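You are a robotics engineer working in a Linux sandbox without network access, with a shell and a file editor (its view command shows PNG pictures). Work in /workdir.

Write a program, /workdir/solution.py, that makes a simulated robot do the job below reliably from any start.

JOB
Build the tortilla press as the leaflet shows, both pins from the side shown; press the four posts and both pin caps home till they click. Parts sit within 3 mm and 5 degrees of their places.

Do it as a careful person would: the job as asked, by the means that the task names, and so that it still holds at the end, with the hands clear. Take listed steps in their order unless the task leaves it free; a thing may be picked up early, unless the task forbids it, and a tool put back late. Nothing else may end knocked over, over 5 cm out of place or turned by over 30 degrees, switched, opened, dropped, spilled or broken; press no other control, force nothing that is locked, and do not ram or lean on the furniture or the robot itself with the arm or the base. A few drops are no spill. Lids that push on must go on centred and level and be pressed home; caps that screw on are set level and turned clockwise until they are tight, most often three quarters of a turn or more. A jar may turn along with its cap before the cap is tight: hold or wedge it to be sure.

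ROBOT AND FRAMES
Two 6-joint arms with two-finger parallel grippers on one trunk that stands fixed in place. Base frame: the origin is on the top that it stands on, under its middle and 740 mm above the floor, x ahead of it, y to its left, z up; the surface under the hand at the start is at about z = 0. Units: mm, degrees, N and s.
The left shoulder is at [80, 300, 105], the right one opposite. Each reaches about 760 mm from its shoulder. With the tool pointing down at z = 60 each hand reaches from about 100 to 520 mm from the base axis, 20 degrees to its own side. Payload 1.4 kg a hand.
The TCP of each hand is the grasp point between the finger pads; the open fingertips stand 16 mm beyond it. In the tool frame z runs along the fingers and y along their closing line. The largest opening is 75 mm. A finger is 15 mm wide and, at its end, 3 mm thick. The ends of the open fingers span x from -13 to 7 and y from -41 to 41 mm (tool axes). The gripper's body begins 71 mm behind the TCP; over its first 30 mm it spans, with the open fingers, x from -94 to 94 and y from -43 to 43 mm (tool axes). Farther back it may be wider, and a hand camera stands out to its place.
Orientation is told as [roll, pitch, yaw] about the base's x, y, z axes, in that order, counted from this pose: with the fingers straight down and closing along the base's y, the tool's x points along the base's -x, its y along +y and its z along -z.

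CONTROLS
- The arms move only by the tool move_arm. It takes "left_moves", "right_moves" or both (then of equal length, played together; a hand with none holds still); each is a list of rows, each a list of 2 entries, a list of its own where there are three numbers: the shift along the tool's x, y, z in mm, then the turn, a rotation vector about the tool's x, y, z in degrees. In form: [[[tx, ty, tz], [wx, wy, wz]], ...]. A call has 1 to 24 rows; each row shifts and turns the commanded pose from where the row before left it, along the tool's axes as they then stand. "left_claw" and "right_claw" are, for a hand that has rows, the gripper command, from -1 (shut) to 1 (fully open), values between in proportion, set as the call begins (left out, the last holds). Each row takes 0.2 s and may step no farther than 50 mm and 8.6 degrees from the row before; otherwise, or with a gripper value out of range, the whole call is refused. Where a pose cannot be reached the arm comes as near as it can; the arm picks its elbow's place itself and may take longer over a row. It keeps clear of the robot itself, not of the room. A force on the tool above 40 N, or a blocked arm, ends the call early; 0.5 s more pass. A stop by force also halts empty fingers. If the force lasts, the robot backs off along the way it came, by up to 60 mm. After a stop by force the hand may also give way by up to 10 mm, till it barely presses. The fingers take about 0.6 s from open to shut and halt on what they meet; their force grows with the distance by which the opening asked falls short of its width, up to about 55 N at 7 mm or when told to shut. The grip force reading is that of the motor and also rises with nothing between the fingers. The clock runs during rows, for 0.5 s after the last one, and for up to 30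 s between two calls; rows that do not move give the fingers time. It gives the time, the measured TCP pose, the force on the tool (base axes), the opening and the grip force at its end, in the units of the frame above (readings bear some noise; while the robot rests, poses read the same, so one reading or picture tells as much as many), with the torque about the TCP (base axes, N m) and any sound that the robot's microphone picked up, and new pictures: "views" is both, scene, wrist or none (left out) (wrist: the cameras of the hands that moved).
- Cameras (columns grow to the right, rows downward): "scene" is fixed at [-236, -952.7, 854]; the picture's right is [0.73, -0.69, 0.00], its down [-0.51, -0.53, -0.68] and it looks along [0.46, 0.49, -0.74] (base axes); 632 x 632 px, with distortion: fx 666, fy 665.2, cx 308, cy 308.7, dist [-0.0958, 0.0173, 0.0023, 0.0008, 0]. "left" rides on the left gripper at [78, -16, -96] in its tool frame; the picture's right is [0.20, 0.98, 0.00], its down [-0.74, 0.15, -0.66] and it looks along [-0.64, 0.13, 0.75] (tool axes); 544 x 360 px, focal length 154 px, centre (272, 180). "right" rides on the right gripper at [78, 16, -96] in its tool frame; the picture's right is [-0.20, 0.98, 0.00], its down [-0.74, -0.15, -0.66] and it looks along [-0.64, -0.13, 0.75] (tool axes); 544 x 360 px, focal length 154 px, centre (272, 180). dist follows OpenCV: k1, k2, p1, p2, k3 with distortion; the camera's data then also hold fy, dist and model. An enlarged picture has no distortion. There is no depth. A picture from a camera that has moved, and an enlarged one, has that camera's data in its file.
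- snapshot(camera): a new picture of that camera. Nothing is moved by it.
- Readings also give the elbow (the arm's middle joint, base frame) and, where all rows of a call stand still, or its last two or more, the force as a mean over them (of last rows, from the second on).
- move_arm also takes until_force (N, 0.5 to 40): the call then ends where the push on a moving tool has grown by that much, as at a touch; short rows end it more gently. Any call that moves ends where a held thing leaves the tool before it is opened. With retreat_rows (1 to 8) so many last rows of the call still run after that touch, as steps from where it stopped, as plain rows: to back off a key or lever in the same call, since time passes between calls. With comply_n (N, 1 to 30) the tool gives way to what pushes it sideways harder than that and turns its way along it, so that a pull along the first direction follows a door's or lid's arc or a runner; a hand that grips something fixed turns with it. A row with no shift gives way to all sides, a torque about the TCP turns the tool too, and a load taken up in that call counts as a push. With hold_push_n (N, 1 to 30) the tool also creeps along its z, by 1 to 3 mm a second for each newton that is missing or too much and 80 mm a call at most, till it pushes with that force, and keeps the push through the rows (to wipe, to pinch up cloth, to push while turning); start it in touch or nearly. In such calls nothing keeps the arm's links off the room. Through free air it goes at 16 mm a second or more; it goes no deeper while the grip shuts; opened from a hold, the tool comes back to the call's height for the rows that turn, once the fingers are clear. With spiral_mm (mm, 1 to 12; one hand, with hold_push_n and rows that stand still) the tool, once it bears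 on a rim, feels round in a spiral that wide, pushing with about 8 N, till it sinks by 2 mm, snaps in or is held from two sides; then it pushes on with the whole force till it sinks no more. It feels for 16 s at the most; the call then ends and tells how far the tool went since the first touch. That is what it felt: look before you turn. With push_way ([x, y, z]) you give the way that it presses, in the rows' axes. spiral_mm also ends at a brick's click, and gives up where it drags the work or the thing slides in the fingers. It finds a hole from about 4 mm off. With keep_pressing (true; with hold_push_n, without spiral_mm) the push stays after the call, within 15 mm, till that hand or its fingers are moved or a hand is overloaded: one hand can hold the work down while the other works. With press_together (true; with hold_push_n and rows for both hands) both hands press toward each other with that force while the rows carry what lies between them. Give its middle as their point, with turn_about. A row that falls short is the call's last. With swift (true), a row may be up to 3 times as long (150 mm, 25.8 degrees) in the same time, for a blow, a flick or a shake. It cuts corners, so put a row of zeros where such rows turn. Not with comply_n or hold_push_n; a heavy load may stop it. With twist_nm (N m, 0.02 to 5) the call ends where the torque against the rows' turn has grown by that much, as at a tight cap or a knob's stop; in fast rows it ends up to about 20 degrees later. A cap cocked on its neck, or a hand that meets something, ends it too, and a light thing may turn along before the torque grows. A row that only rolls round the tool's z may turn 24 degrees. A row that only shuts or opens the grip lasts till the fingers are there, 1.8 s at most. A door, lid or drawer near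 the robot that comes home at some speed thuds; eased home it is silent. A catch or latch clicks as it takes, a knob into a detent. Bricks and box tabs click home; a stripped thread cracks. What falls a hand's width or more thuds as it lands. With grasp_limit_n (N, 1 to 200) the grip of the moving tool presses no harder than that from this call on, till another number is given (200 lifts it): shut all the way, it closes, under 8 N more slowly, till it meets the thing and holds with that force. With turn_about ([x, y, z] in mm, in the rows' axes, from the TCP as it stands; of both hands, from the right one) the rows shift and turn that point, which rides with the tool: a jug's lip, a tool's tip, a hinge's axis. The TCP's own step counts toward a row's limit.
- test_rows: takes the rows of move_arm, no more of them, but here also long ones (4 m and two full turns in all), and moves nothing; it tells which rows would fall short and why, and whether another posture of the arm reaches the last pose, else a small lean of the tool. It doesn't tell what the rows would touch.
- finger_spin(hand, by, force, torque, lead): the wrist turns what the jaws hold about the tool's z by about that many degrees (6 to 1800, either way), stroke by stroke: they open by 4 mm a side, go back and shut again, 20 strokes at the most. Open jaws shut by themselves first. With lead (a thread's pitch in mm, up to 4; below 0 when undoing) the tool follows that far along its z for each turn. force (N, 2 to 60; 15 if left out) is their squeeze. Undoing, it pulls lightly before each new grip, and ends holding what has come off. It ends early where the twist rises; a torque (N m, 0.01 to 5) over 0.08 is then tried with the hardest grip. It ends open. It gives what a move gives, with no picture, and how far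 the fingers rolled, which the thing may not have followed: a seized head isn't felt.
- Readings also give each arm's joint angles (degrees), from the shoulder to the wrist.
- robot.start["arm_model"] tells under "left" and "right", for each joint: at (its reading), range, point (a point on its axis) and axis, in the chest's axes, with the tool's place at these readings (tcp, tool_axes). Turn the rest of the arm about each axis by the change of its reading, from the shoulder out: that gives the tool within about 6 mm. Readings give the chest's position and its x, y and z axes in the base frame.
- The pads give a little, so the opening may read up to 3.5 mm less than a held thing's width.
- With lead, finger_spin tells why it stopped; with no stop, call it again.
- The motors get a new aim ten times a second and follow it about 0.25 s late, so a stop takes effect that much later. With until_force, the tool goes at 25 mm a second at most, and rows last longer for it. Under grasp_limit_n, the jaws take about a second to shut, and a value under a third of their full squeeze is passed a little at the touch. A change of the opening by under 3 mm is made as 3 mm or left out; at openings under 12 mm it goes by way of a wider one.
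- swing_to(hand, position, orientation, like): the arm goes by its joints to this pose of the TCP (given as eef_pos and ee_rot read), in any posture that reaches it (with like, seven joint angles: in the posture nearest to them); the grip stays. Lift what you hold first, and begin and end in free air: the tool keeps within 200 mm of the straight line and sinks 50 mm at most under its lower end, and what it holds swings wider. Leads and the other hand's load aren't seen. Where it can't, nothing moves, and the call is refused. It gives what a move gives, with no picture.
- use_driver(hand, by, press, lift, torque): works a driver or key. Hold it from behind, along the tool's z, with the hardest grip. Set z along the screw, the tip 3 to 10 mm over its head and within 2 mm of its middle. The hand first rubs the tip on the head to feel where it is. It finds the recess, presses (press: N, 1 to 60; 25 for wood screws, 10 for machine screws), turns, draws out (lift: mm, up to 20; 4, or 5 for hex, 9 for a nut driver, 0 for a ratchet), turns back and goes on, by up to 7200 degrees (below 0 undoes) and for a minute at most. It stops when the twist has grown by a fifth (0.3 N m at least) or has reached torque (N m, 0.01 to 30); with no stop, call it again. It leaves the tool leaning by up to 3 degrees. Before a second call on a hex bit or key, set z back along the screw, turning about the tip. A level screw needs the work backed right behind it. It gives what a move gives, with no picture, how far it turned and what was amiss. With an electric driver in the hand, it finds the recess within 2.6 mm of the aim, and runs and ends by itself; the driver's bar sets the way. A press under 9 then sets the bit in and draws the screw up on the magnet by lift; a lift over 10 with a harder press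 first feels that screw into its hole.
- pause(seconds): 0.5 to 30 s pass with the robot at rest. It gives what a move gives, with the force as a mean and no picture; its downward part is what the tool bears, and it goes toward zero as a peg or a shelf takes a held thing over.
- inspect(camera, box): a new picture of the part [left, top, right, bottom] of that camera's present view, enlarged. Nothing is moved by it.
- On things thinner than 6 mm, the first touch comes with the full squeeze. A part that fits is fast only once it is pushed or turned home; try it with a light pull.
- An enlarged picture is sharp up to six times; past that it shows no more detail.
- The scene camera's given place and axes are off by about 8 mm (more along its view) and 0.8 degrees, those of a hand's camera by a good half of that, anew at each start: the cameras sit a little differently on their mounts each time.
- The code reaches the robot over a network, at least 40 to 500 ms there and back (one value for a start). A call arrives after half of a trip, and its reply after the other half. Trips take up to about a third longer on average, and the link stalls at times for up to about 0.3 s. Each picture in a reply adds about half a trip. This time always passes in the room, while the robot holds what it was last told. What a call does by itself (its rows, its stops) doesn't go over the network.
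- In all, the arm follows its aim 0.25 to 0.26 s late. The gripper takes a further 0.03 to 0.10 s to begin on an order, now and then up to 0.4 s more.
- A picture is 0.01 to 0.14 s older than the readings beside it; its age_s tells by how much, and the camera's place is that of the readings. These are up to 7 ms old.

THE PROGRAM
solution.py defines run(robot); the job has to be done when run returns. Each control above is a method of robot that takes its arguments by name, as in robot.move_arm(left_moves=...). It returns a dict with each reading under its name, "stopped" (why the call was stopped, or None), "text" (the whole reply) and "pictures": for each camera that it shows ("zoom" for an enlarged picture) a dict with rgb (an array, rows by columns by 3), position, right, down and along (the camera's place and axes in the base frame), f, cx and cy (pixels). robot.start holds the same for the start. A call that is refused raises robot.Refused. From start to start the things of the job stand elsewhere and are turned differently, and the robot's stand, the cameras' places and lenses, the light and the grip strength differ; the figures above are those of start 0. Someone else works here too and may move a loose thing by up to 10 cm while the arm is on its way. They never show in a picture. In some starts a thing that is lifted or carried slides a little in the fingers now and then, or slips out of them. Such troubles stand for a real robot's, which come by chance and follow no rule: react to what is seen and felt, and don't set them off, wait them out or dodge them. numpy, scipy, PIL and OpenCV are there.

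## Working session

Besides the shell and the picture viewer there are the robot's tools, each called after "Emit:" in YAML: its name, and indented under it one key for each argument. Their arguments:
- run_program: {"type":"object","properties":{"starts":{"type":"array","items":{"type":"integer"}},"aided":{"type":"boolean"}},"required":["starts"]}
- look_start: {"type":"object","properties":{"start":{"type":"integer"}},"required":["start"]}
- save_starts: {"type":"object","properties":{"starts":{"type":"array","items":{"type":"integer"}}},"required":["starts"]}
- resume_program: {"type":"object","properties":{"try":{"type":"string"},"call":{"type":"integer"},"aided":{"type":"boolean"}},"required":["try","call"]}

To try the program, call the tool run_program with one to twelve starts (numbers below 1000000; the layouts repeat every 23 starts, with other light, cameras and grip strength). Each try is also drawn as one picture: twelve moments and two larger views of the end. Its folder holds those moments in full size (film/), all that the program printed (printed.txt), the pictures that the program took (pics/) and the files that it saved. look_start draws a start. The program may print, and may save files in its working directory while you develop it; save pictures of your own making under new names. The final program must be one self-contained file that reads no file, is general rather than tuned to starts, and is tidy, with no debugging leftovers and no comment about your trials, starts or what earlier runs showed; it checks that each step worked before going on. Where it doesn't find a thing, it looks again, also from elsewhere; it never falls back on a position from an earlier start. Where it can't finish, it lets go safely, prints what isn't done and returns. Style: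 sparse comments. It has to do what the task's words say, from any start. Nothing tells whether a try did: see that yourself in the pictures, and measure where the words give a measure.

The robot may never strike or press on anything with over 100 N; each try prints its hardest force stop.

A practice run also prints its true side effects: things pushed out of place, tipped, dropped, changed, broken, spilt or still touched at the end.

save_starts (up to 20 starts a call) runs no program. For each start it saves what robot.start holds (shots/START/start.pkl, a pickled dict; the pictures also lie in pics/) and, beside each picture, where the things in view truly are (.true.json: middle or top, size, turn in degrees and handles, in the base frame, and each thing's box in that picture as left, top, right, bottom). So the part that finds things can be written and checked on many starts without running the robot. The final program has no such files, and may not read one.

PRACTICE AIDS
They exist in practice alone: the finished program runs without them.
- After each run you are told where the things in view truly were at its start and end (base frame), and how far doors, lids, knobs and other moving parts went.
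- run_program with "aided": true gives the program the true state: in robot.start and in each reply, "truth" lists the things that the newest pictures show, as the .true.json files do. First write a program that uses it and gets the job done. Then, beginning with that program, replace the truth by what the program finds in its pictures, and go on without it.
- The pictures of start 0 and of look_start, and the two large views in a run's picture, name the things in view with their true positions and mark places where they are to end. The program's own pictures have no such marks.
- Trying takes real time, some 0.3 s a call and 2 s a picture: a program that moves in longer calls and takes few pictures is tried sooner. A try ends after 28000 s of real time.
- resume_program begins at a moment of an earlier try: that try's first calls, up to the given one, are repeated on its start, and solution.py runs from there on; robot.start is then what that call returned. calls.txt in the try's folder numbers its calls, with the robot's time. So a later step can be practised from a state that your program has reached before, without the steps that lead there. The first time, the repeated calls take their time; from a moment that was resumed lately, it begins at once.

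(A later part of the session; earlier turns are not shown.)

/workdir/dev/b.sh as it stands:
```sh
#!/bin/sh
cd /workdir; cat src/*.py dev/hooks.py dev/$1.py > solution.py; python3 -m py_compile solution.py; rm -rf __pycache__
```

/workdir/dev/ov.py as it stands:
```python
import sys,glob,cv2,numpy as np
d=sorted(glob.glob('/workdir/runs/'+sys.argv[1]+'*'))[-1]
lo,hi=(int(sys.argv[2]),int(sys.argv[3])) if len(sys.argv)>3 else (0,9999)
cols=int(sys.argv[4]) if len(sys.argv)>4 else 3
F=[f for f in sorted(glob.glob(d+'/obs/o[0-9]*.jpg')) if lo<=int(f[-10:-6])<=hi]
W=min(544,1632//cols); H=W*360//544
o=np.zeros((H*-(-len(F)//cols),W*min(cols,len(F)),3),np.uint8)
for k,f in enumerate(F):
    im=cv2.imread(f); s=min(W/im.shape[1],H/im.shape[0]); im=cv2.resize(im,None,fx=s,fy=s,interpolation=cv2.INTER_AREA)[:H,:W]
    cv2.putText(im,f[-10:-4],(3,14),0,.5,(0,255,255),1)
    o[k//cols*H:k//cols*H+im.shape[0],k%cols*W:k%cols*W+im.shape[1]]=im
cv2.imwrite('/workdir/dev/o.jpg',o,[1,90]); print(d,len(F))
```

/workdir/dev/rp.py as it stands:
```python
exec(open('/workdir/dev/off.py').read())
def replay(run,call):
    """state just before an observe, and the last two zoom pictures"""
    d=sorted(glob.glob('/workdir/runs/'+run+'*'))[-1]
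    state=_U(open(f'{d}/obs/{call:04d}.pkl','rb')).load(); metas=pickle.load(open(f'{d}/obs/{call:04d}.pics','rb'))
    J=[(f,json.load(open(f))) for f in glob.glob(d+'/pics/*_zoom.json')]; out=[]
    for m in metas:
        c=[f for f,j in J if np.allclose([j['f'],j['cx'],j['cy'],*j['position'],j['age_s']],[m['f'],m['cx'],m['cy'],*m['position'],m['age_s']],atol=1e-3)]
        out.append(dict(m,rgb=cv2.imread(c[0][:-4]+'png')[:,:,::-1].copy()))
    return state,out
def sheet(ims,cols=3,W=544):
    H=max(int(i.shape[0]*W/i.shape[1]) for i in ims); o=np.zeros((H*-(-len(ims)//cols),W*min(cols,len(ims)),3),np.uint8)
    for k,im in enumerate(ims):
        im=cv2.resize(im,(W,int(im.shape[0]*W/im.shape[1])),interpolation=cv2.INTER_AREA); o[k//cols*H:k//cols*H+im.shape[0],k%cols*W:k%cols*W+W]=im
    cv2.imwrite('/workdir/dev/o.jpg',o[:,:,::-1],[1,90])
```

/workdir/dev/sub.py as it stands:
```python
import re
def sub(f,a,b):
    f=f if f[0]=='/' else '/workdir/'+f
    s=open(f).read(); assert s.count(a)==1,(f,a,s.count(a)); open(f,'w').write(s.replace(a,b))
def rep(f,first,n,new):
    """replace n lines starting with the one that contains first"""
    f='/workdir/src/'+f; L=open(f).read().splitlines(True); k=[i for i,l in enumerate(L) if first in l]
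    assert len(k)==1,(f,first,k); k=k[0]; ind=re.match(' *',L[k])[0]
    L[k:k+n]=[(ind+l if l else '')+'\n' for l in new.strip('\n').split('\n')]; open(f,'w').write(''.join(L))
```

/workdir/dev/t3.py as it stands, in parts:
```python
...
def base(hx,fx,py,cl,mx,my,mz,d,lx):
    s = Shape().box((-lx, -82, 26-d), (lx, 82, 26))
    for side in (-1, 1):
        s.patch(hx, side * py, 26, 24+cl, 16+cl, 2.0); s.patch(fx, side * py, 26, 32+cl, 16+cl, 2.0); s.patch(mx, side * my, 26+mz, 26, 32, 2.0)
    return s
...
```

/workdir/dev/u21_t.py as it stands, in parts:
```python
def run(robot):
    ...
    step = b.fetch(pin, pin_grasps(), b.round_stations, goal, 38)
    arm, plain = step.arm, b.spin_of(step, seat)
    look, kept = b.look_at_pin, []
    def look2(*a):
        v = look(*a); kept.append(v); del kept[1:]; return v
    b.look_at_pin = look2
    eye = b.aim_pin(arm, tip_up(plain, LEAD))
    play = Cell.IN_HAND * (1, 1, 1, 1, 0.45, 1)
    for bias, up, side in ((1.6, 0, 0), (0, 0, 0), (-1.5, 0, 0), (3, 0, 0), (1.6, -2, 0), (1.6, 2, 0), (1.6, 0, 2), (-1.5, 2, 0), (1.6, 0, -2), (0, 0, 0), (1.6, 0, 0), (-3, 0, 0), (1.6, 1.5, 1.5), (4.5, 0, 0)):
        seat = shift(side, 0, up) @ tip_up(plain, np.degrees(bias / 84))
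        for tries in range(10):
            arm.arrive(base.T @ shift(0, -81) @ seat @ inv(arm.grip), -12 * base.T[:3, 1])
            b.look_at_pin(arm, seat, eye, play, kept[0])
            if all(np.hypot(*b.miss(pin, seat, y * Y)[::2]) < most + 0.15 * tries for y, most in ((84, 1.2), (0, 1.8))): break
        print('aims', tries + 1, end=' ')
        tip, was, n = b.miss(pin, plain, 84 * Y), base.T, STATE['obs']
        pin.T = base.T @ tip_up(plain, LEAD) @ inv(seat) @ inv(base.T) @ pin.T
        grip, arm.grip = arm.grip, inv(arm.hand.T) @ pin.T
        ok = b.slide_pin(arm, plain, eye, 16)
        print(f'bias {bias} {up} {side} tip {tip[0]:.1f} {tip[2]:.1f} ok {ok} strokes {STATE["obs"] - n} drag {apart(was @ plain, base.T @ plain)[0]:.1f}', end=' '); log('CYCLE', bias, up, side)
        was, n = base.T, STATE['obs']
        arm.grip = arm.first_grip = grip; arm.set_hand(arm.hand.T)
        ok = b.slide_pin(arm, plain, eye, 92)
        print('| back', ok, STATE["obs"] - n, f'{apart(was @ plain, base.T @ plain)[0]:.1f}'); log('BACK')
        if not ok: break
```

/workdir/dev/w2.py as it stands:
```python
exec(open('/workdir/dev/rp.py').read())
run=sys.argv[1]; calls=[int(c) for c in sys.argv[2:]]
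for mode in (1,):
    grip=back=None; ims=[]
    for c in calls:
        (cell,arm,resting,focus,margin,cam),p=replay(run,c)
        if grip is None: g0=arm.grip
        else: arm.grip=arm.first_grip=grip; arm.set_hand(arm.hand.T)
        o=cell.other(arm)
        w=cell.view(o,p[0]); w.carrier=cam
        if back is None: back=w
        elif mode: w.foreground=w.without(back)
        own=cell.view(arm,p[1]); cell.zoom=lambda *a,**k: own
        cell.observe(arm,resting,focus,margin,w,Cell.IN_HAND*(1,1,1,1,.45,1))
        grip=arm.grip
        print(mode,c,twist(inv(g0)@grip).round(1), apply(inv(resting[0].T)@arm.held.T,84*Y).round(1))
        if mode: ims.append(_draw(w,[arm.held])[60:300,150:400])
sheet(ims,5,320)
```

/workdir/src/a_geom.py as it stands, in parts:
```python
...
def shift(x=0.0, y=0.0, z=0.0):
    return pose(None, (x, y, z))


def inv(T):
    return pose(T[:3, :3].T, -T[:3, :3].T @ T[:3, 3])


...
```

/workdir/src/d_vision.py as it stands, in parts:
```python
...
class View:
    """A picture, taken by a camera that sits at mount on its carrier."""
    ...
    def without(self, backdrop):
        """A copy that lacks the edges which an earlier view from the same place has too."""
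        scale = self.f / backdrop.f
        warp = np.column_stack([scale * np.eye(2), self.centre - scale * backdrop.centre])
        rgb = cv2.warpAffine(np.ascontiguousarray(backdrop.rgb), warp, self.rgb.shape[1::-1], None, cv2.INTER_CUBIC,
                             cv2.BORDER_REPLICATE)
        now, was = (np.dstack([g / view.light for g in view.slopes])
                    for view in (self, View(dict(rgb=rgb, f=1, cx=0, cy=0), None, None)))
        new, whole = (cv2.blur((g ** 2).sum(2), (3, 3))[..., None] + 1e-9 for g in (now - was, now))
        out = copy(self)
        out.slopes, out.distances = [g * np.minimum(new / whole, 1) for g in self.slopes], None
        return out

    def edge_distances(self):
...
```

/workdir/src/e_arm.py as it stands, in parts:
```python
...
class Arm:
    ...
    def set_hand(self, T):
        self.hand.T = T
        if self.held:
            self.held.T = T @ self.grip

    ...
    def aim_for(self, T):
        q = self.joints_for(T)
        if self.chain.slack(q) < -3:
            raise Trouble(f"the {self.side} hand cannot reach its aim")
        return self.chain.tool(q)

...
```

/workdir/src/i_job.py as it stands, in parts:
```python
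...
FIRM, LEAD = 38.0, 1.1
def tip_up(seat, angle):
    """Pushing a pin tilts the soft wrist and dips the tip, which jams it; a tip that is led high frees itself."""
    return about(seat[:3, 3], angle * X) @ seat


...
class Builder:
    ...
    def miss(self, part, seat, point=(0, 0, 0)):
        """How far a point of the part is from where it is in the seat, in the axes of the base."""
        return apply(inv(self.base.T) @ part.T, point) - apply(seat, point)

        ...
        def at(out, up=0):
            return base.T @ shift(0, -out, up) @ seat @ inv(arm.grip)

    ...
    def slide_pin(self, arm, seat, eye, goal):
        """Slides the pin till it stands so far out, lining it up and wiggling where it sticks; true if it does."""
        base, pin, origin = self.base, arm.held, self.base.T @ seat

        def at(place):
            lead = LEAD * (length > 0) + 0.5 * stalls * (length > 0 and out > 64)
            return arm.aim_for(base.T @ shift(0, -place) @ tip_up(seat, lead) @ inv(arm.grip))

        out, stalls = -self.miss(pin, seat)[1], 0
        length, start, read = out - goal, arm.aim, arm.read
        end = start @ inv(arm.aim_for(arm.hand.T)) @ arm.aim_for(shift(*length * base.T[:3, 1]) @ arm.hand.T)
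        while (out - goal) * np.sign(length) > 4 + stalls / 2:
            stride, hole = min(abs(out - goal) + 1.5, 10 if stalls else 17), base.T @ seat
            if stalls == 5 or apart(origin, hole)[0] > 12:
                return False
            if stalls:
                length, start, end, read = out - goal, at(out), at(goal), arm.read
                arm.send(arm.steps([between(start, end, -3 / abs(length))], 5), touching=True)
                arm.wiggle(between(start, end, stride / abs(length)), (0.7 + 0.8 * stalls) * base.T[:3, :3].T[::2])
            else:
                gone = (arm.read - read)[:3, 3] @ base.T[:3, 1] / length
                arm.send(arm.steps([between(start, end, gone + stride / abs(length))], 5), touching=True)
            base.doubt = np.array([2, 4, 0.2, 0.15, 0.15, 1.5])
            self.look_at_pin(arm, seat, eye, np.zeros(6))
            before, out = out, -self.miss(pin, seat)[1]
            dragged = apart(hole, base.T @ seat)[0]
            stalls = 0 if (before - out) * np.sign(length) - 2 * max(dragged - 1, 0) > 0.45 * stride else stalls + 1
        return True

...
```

```bash
cd /workdir; python3 dev/w2.py 050_start184 411 415 418 421 424 427 430 433 436 439 && cp dev/o.jpg dev/o2.jpg; python3 dev/ov.py 050_start187 401 409 3
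```

```text
1 411 [-0.1  0.9  2.   0.4  0.1 -0.2] [100.4 -48.1  98.3]
1 415 [-0.2  0.8  2.1  0.2  0.1 -0.2] [100.3 -37.5  56.7]
1 418 [-0.2  0.9  2.  -0.   0.1 -0.1] [100.  -34.4  60. ]
1 421 [-0.5 -0.9 -0.2 -0.1  0.2 -0.1] [ 99.7 -36.5  54.3]
1 424 [-0.7 -1.9 -1.7 -0.2  0.2 -0.1] [ 99.9 -38.4  54.5]
1 427 [-1.2 -3.7 -3.3 -1.9  0.7 -0.7] [100.6 -39.3  52.9]
1 430 [-1.4 -4.8 -4.1 -1.3  0.8 -0.9] [ 99.4 -37.9  54.7]
1 433 [-1.5 -6.1 -5.6 -1.4  0.9 -0.8] [101.2 -39.2  53.7]
1 436 [-1.6 -7.4 -7.2 -1.7  1.  -0.6] [100.5 -40.4  54.4]
1 439 [ -1.2  -9.3 -10.5  -1.3   0.5   0.1] [102.1 -42.4  53.4]
/workdir/runs/050_start187 6
```

View /workdir/dev/o2.jpg

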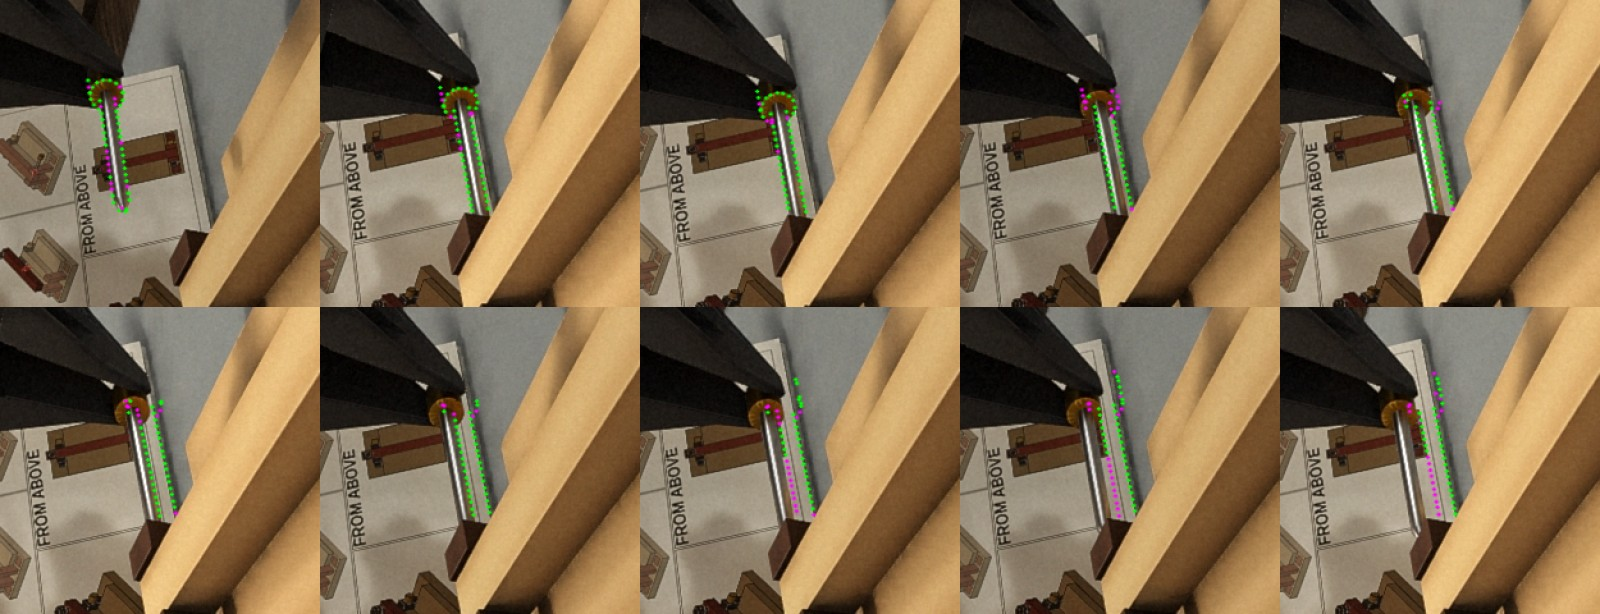

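View /workdir/dev/o.jpg

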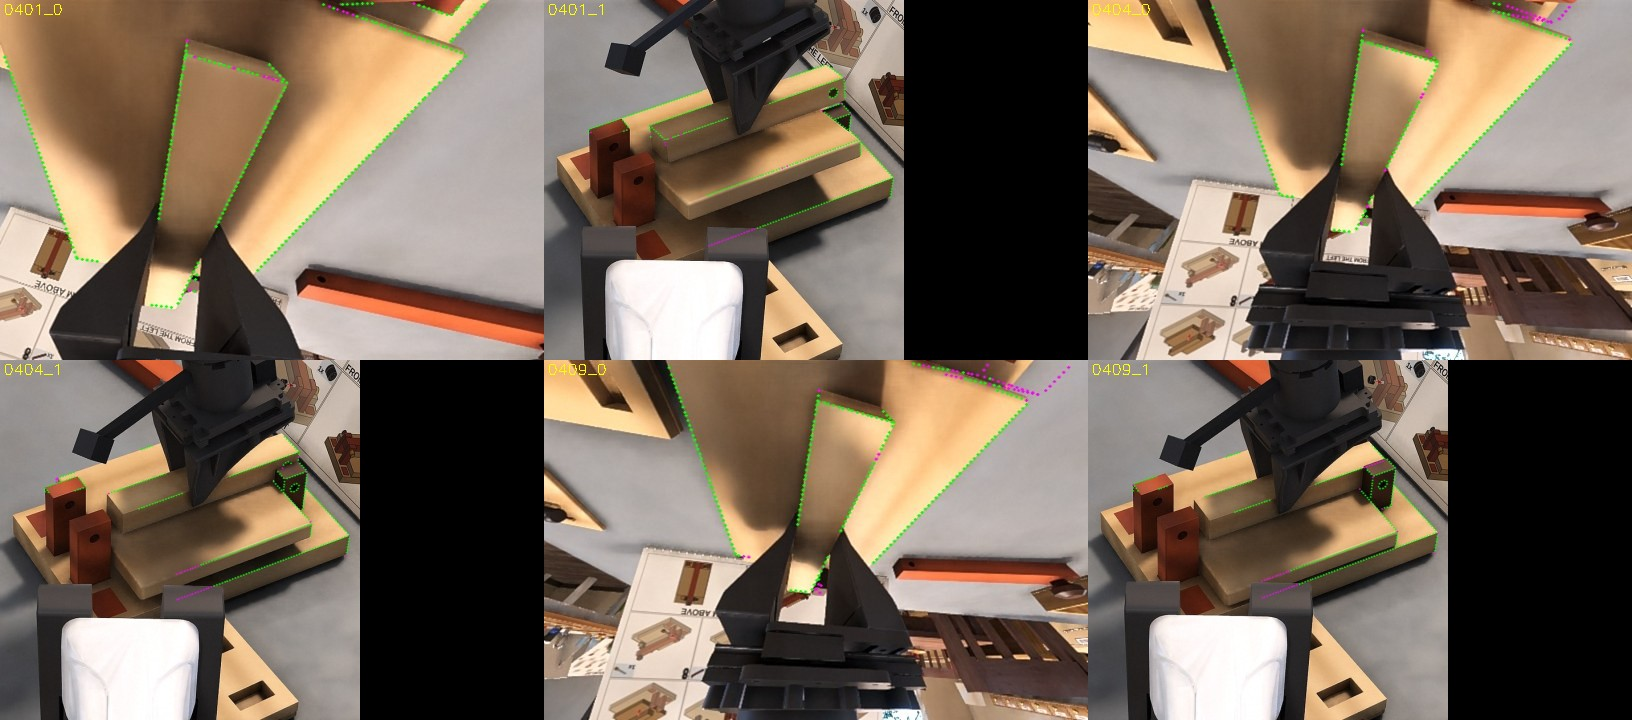

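```bash
cd /workdir; cat > dev/w1.py <<'EOF'
exec(open('/workdir/dev/rp.py').read())
V=[]
for c in map(int,sys.argv[2:]):
    st,p=replay(sys.argv[1],c); print([ (x['f'],x['cx'],x['cy'],x['position'],x['along']) for x in p][:1])
    V.append(View(p[0],None,None))
ims=[]
def mag(v): 
    m=np.hypot(*[np.linalg.norm(g/v.light@View.TONES,axis=2) for g in v.slopes]); return np.repeat(np.uint8(np.clip(m*2500,0,255))[...,None],3,2)
for v in V[1:]:
    o=v.without(V[0]); ims+=[mag(o)]
sheet(ims)
EOF
python3 dev/w1.py 050_start184 411 415 421 433; grep -n "keep_in_sight" -B6 -A3 src/g_find.py
```

```text
[(437.8, 311.7, 433.6, array([ 181.2, -210.3,  188.9]), array([ 0.86, -0.27, -0.44]))]
[(480.3, 282.9, 439.6, array([ 181.1, -210.2,  188.5]), array([ 0.86, -0.27, -0.44]))]
[(475.4, 282.8, 436.9, array([ 181.2, -209.9,  188.3]), array([ 0.86, -0.27, -0.44]))]
[(479.5, 286.0, 437.6, array([ 181.2, -210. ,  187.9]), array([ 0.86, -0.27, -0.44]))]
311-        loose = [1.5, 1.5, 0.3, 0.3, 0.3, 0.8] if found.parent else [5, 5, 4, 4, 4, 4]
312-        part.doubt = np.array([5, 5, 0.3, 0.5, 0.5, 2.5] if lies_flat else loose)
313-        part.level()
314-        cell.things.append(part)
315-        view.screens.append((part, 0.7))
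316-        if part.name == "base":
317:            cell.keep_in_sight(apply(part.T, [(x, y, 50) for x in range(-130, 131, 20) for y in range(-100, 101, 25)]))
318-        if view.carrier is cell.scene and not self.aligned and KINDS[part.name].colour == "wood":
319-            self.align(view)
320-            finder.depth_doubt = max(4.0, finder.depth_doubt / 2)
```

View /workdir/dev/o.jpg

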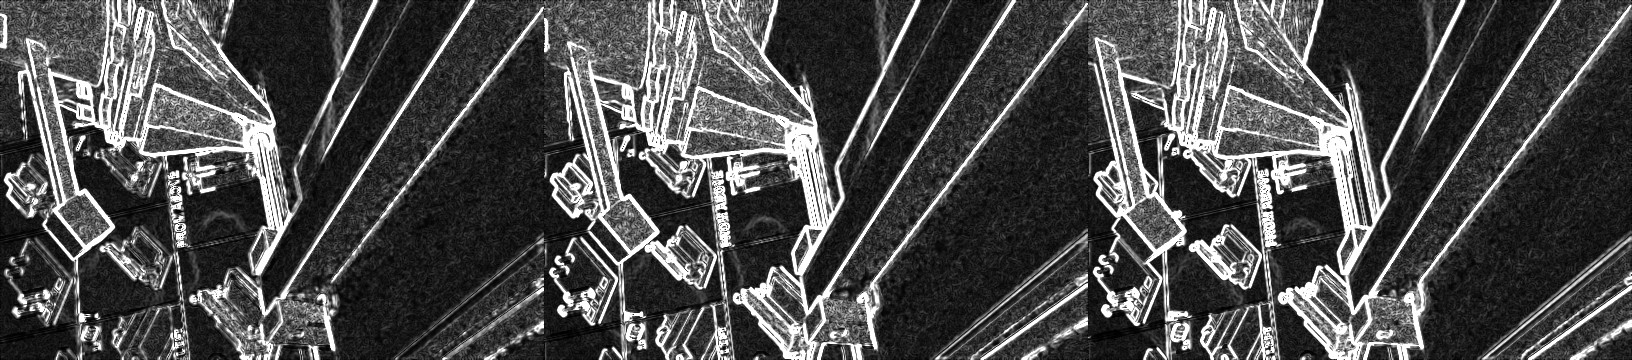

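```bash
cd /workdir; python3 - <<'EOF'
exec(open('/workdir/dev/sub.py').read())
sub('src/d_vision.py','''        new, whole = (cv2.blur((g ** 2).sum(2), (3, 3))[..., None] + 1e-9 for g in (now - was, now))
        out = copy(self)
        out.slopes, out.distances = [g * np.minimum(new / whole, 1) for g in self.slopes], None
        return out
''','''
        def power(g):
            return cv2.blur(np.einsum("ijk,ijk->ij", g, g), (5, 5))[..., None] + 1e-9

        new = np.min([power(now - np.roll(was, d, (0, 1))) for d in product(range(-3, 4), repeat=2)], 0) / power(now)
        out = copy(self)
        out.slopes, out.distances = [g * np.clip(3 * new - 0.6, 0, 1) for g in self.slopes], None
        return out
''')
sub('src/d_vision.py','an earlier view from the same place has too','an earlier view from about the same place has too')
EOF
time python3 dev/w1.py 050_start184 411 415 421 433 >/dev/null; cp dev/o.jpg dev/o2.jpg;  python3 dev/w2.py 053_start180 328 332 335 338 341 344 347 350 353 356 359 362 365 368 371; python3 dev/w2.py 050_start184 411 415 418 421 424 427 430 433 436 439; python3 -c "
import cv2,numpy as np
a,b=cv2.imread('dev/o2.jpg'),cv2.imread('dev/o.jpg'); cv2.imwrite('dev/o.jpg',np.vstack([a[:,:1600],b]))"
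```

```text
1 328 [ 0.1 -0.8  0.5 -2.  -0.1  0.1] [ 99.  -50.1  90.1]
1 332 [ 0.2 -0.9  0.7 -2.6 -0.1 -0.1] [ 99.9 -39.2  57.1]
1 335 [ 0.  -1.3  1.  -6.7 -0.  -0.3] [100.4 -38.1  55. ]
1 338 [-0.  -1.5  1.3 -7.2 -0.  -0.4] [100.3 -39.4  60.3]
1 341 [-0.1 -1.7  1.6 -7.4 -0.  -0.4] [101.3 -38.4  58. ]
1 344 [-0.1 -1.8  1.8 -7.4 -0.  -0.5] [ 97.5 -42.   62.3]
1 347 [-0.1 -2.2  2.2 -7.4 -0.  -0.3] [ 98.6 -42.8  66. ]
1 350 [-0.1 -2.   2.  -7.4 -0.  -0.4] [ 97.4 -39.7  64.8]
1 353 [-0.1 -2.2  2.2 -7.5 -0.  -0.4] [ 98.4 -41.5  69.8]
1 356 [-0.1 -2.1  2.  -7.5 -0.  -0.5] [ 96.6 -40.3  66.4]
1 359 [-0.1 -1.9  1.8 -7.5 -0.  -0.5] [ 95.2 -43.8  68.5]
1 362 [-0.1 -1.9  1.9 -7.3 -0.  -0.4] [ 95.6 -42.4  72.6]
1 365 [ 0.  -2.   1.9 -7.3 -0.  -0.4] [ 93.8 -46.2  76.3]
1 368 [-0.  -1.9  1.9 -7.3 -0.  -0.4] [ 92.5 -48.9  81. ]
1 371 [-0.  -1.7  1.5 -7.8 -0.1 -0.6] [ 99.7 -34.6  61.2]
1 411 [-0.1  0.9  2.   0.4  0.1 -0.2] [100.4 -48.1  98.3]
1 415 [-0.2  1.   2.1  0.1  0.1 -0.2] [100.3 -37.3  56.7]
1 418 [-0.2  1.   2.1 -0.   0.1 -0.1] [100.  -34.3  60. ]
1 421 [-0.2  1.   2.2 -0.1  0.1 -0.1] [ 99.8 -34.5  56.8]
1 424 [-0.2  0.6  2.  -0.   0.1 -0.2] [100.1 -35.8  59. ]
1 427 [-0.1  1.   2.3  0.   0.1 -0.1] [100.1 -34.4  61.8]
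1 430 [0.  1.1 2.5 0.1 0.  0. ] [ 98.7 -32.   63.8]
1 433 [ 0.1  1.2  3.1 -0.2  0.  -0. ] [100.5 -32.   64.9]
1 436 [ 0.1  1.2  3.1 -0.3  0.   0. ] [ 99.9 -32.   67.7]
1 439 [ 0.1  1.3  3.3 -0.3  0.  -0. ] [101.7 -31.9  69.7]
real	0m0.873s
user	0m0.962s
sys	0m0.116s
```

View /workdir/dev/o.jpg

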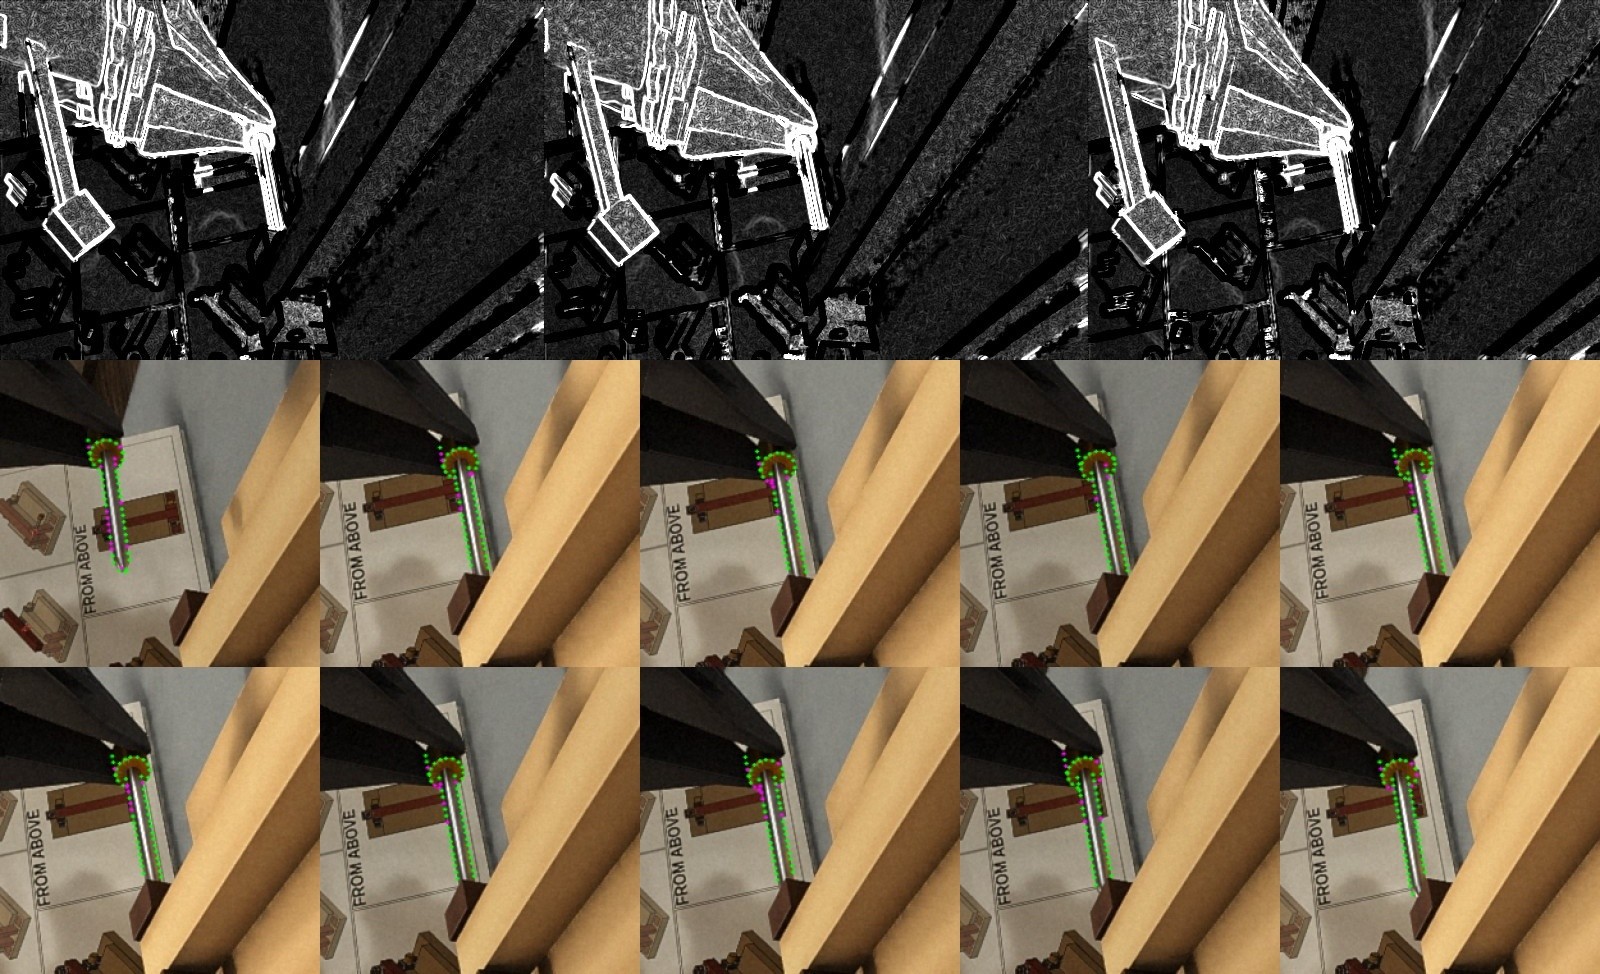

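```bash
cd /workdir; python3 - <<'EOF'
exec(open('/workdir/dev/sub.py').read())
sub('src/i_job.py','''            lead = LEAD * (length > 0) + 0.5 * stalls * (length > 0 and out > 64)
            return arm.aim_for(base.T @ shift(0, -place) @ tip_up(seat, lead) @ inv(arm.grip))

        out, stalls = -self.miss(pin, seat)[1], 0
''','''            entering = length > 0 and out > 64
            lead = LEAD * (length > 0) + 0.5 * stalls * entering
            return arm.aim_for(base.T @ shift(aside * entering, -place) @ tip_up(seat, lead) @ inv(arm.grip))

        out, stalls, aside = -self.miss(pin, seat)[1], 0, 0
''')
sub('src/i_job.py','''                length, start, end, read = out - goal, at(out), at(goal), arm.read
''','''                aside = np.clip(aside - 0.8 * self.miss(pin, seat, 42 * Y)[0], -4, 4)
                length, start, end, read = out - goal, at(out), at(goal), arm.read
''')
sub('dev/u21_t.py','((1.6, 0, 0), (0, 0, 0), (-1.5, 0, 0), (3, 0, 0), (1.6, -2, 0), (1.6, 2, 0), (1.6, 0, 2), (-1.5, 2, 0), (1.6, 0, -2), (0, 0, 0), (1.6, 0, 0), (-3, 0, 0), (1.6, 1.5, 1.5), (4.5, 0, 0))','((1.6, -2, 0), (-3, 0, 0), (1.6, 1.5, 1.5), (0, 0, -2), (0, -1, -2), (0, -1, 2), (1.6, -2.5, 0), (-2, -1, 0), (1.6, 0, 3), (1.6, 0, -3), (1.6, 3, 0), (1.6, -2, 0))')
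sub('dev/u21_t.py','''        pin.T = base.T @ tip_up(plain, LEAD) @ inv(seat) @ inv(base.T) @ pin.T
        grip, arm.grip = arm.grip, inv(arm.hand.T) @ pin.T
''','')
sub('dev/u21_t.py','''        arm.grip = arm.first_grip = grip; arm.set_hand(arm.hand.T)
''','')
EOF
sed "s#@CP@#050_start180/cp_0310_fit_pin.pkl#" dev/u21_t.py > dev/u21.py; sh dev/b.sh u21
```

```text
(no output)
```

Emit:
resume_program:
  try: "050_start180"
  call: 310

```text
start 180: the program ran to its end; ended at 1008 s after 511 calls; force stops 0; side effects: tp pin1 is still touched; picture: runs/055_start180/film.png
truly, at the start (base frame, mm): press base middle [340.0, -30.0, 14.0], turned -90.0 degrees; press lid middle [222.0, 167.0, 21.0], turned -96.0 degrees; press lever middle [451.0, 214.0, 25.0], turned 8.0 degrees; hinge pin middle [201.0, -354.0, 22.0], turned 6.0 degrees; hinge pin middle [256.0, -349.0, 22.0], turned 6.0 degrees; short post middle [410.0, -176.0, 8.0], turned -43.0 degrees; short post middle [340.0, -224.0, 8.0], turned 89.0 degrees; tall post middle [445.0, -346.0, 8.0], turned 1.0 degrees; tall post middle [138.0, -69.0, 8.0], turned 78.0 degrees; pin cap middle [304.0, -305.0, 17.0], turned -174.0 degrees; pin cap middle [310.0, -365.0, 17.0], turned -174.0 degrees; cactus jelly jar middle [320.0, 395.0, 41.0], turned -90.0 degrees; pin board middle [255.0, -345.0, 11.0], turned -84.0 degrees; post rack middle [255.0, -195.0, 10.0], turned -90.0 degrees; cactus jelly jar middle [210.0, 395.0, 41.0], turned -90.0 degrees; gift crate middle [347.0, 565.0, 20.0], turned -90.0 degrees
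truly, at the end (base frame, mm): press base middle [340.0, -29.0, 14.0], turned -90.0 degrees; press lid middle [352.0, -29.0, 48.0], turned -89.0 degrees; press lever middle [451.0, 214.0, 25.0], turned 8.0 degrees; hinge pin middle [201.0, -354.0, 22.0], turned 6.0 degrees; hinge pin middle [438.0, -121.0, 55.0], turned -19.0 degrees; short post middle [440.0, -4.0, 42.0], turned 91.0 degrees; short post middle [440.0, -52.0, 42.0], turned 91.0 degrees; tall post middle [236.0, -54.0, 54.0], turned -89.0 degrees; tall post middle [236.0, -6.0, 54.0], turned -89.0 degrees; pin cap middle [305.0, -305.0, 17.0], turned -174.0 degrees; tortilla press leaflet middle [604.0, -60.0, 133.0], turned -90.0 degrees; post rack middle [255.0, -195.0, 10.0], turned -90.0 degrees; pin board middle [255.0, -345.0, 11.0], turned -84.0 degrees; cactus jelly jar middle [320.0, 395.0, 41.0], turned -90.0 degrees; cactus jelly jar middle [210.0, 395.0, 41.0], turned -90.0 degrees
aims 1 bias 1.6 -2 0 tip -0.5 -1.2 ok True strokes 4 drag 0.8 | back True 6 2.1
aims 2 bias -3 0 0 tip -0.3 -4.2 ok True strokes 5 drag 0.8 | back True 6 1.3
aims 2 bias 1.6 1.5 1.5 tip 1.9 3.0 ok True strokes 5 drag 0.1 | back True 5 1.6
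aims 2 bias 0 0 -2 tip -2.6 0.6 ok True strokes 6 drag 0.7 | back True 5 1.6
aims 2 bias 0 -1 -2 tip -2.8 -1.1 ok True strokes 4 drag 0.6 | back True 6 1.7
aims 3 bias 0 -1 2 tip 1.2 -1.5 ok True strokes 5 drag 0.7 | back True 7 1.9
aims 2 bias 1.6 -2.5 0 tip -0.3 -0.6 ok True strokes 5 drag 1.1 | back True 7 2.2
aims 4 bias -2 -1 0 tip -0.8 -3.8 ok True strokes 5 drag 1.0 | back True 6 1.7
aims 1 bias 1.6 0 3 tip 3.5 2.0 ok True strokes 6 drag 1.5 | back True 7 1.6
aims 3 bias 1.6 0 -3 tip -3.4 2.3 ok True strokes 6 drag 1.1 | back True 7 1.8
aims 1 bias 1.6 3 0 tip 0.2 4.4 ok True strokes 6 drag 0.9 | back True 6 1.7
aims 1 bias 1.6 -2 0 tip 0.6 -1.1 ok True strokes 4 drag 0.4 | back True 6 1.5
```

```bash
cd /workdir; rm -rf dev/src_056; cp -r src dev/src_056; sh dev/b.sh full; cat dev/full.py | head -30
```

```text
_run = run
def run(robot):
    _wrap(); _points('fit_post', 'lay', 'review', 'fit_pin', 'fit_cap')
    try: _run(Spy(robot))
    except Exception: traceback.print_exc(file=sys.stdout); traceback.print_exc(file=LOG)
    log('END', f"{time.time() - STATE['t0']:.0f}s", f'cpu {time.process_time():.0f}s', 'MB', __import__('resource').getrusage(0).ru_maxrss // 1024)
```

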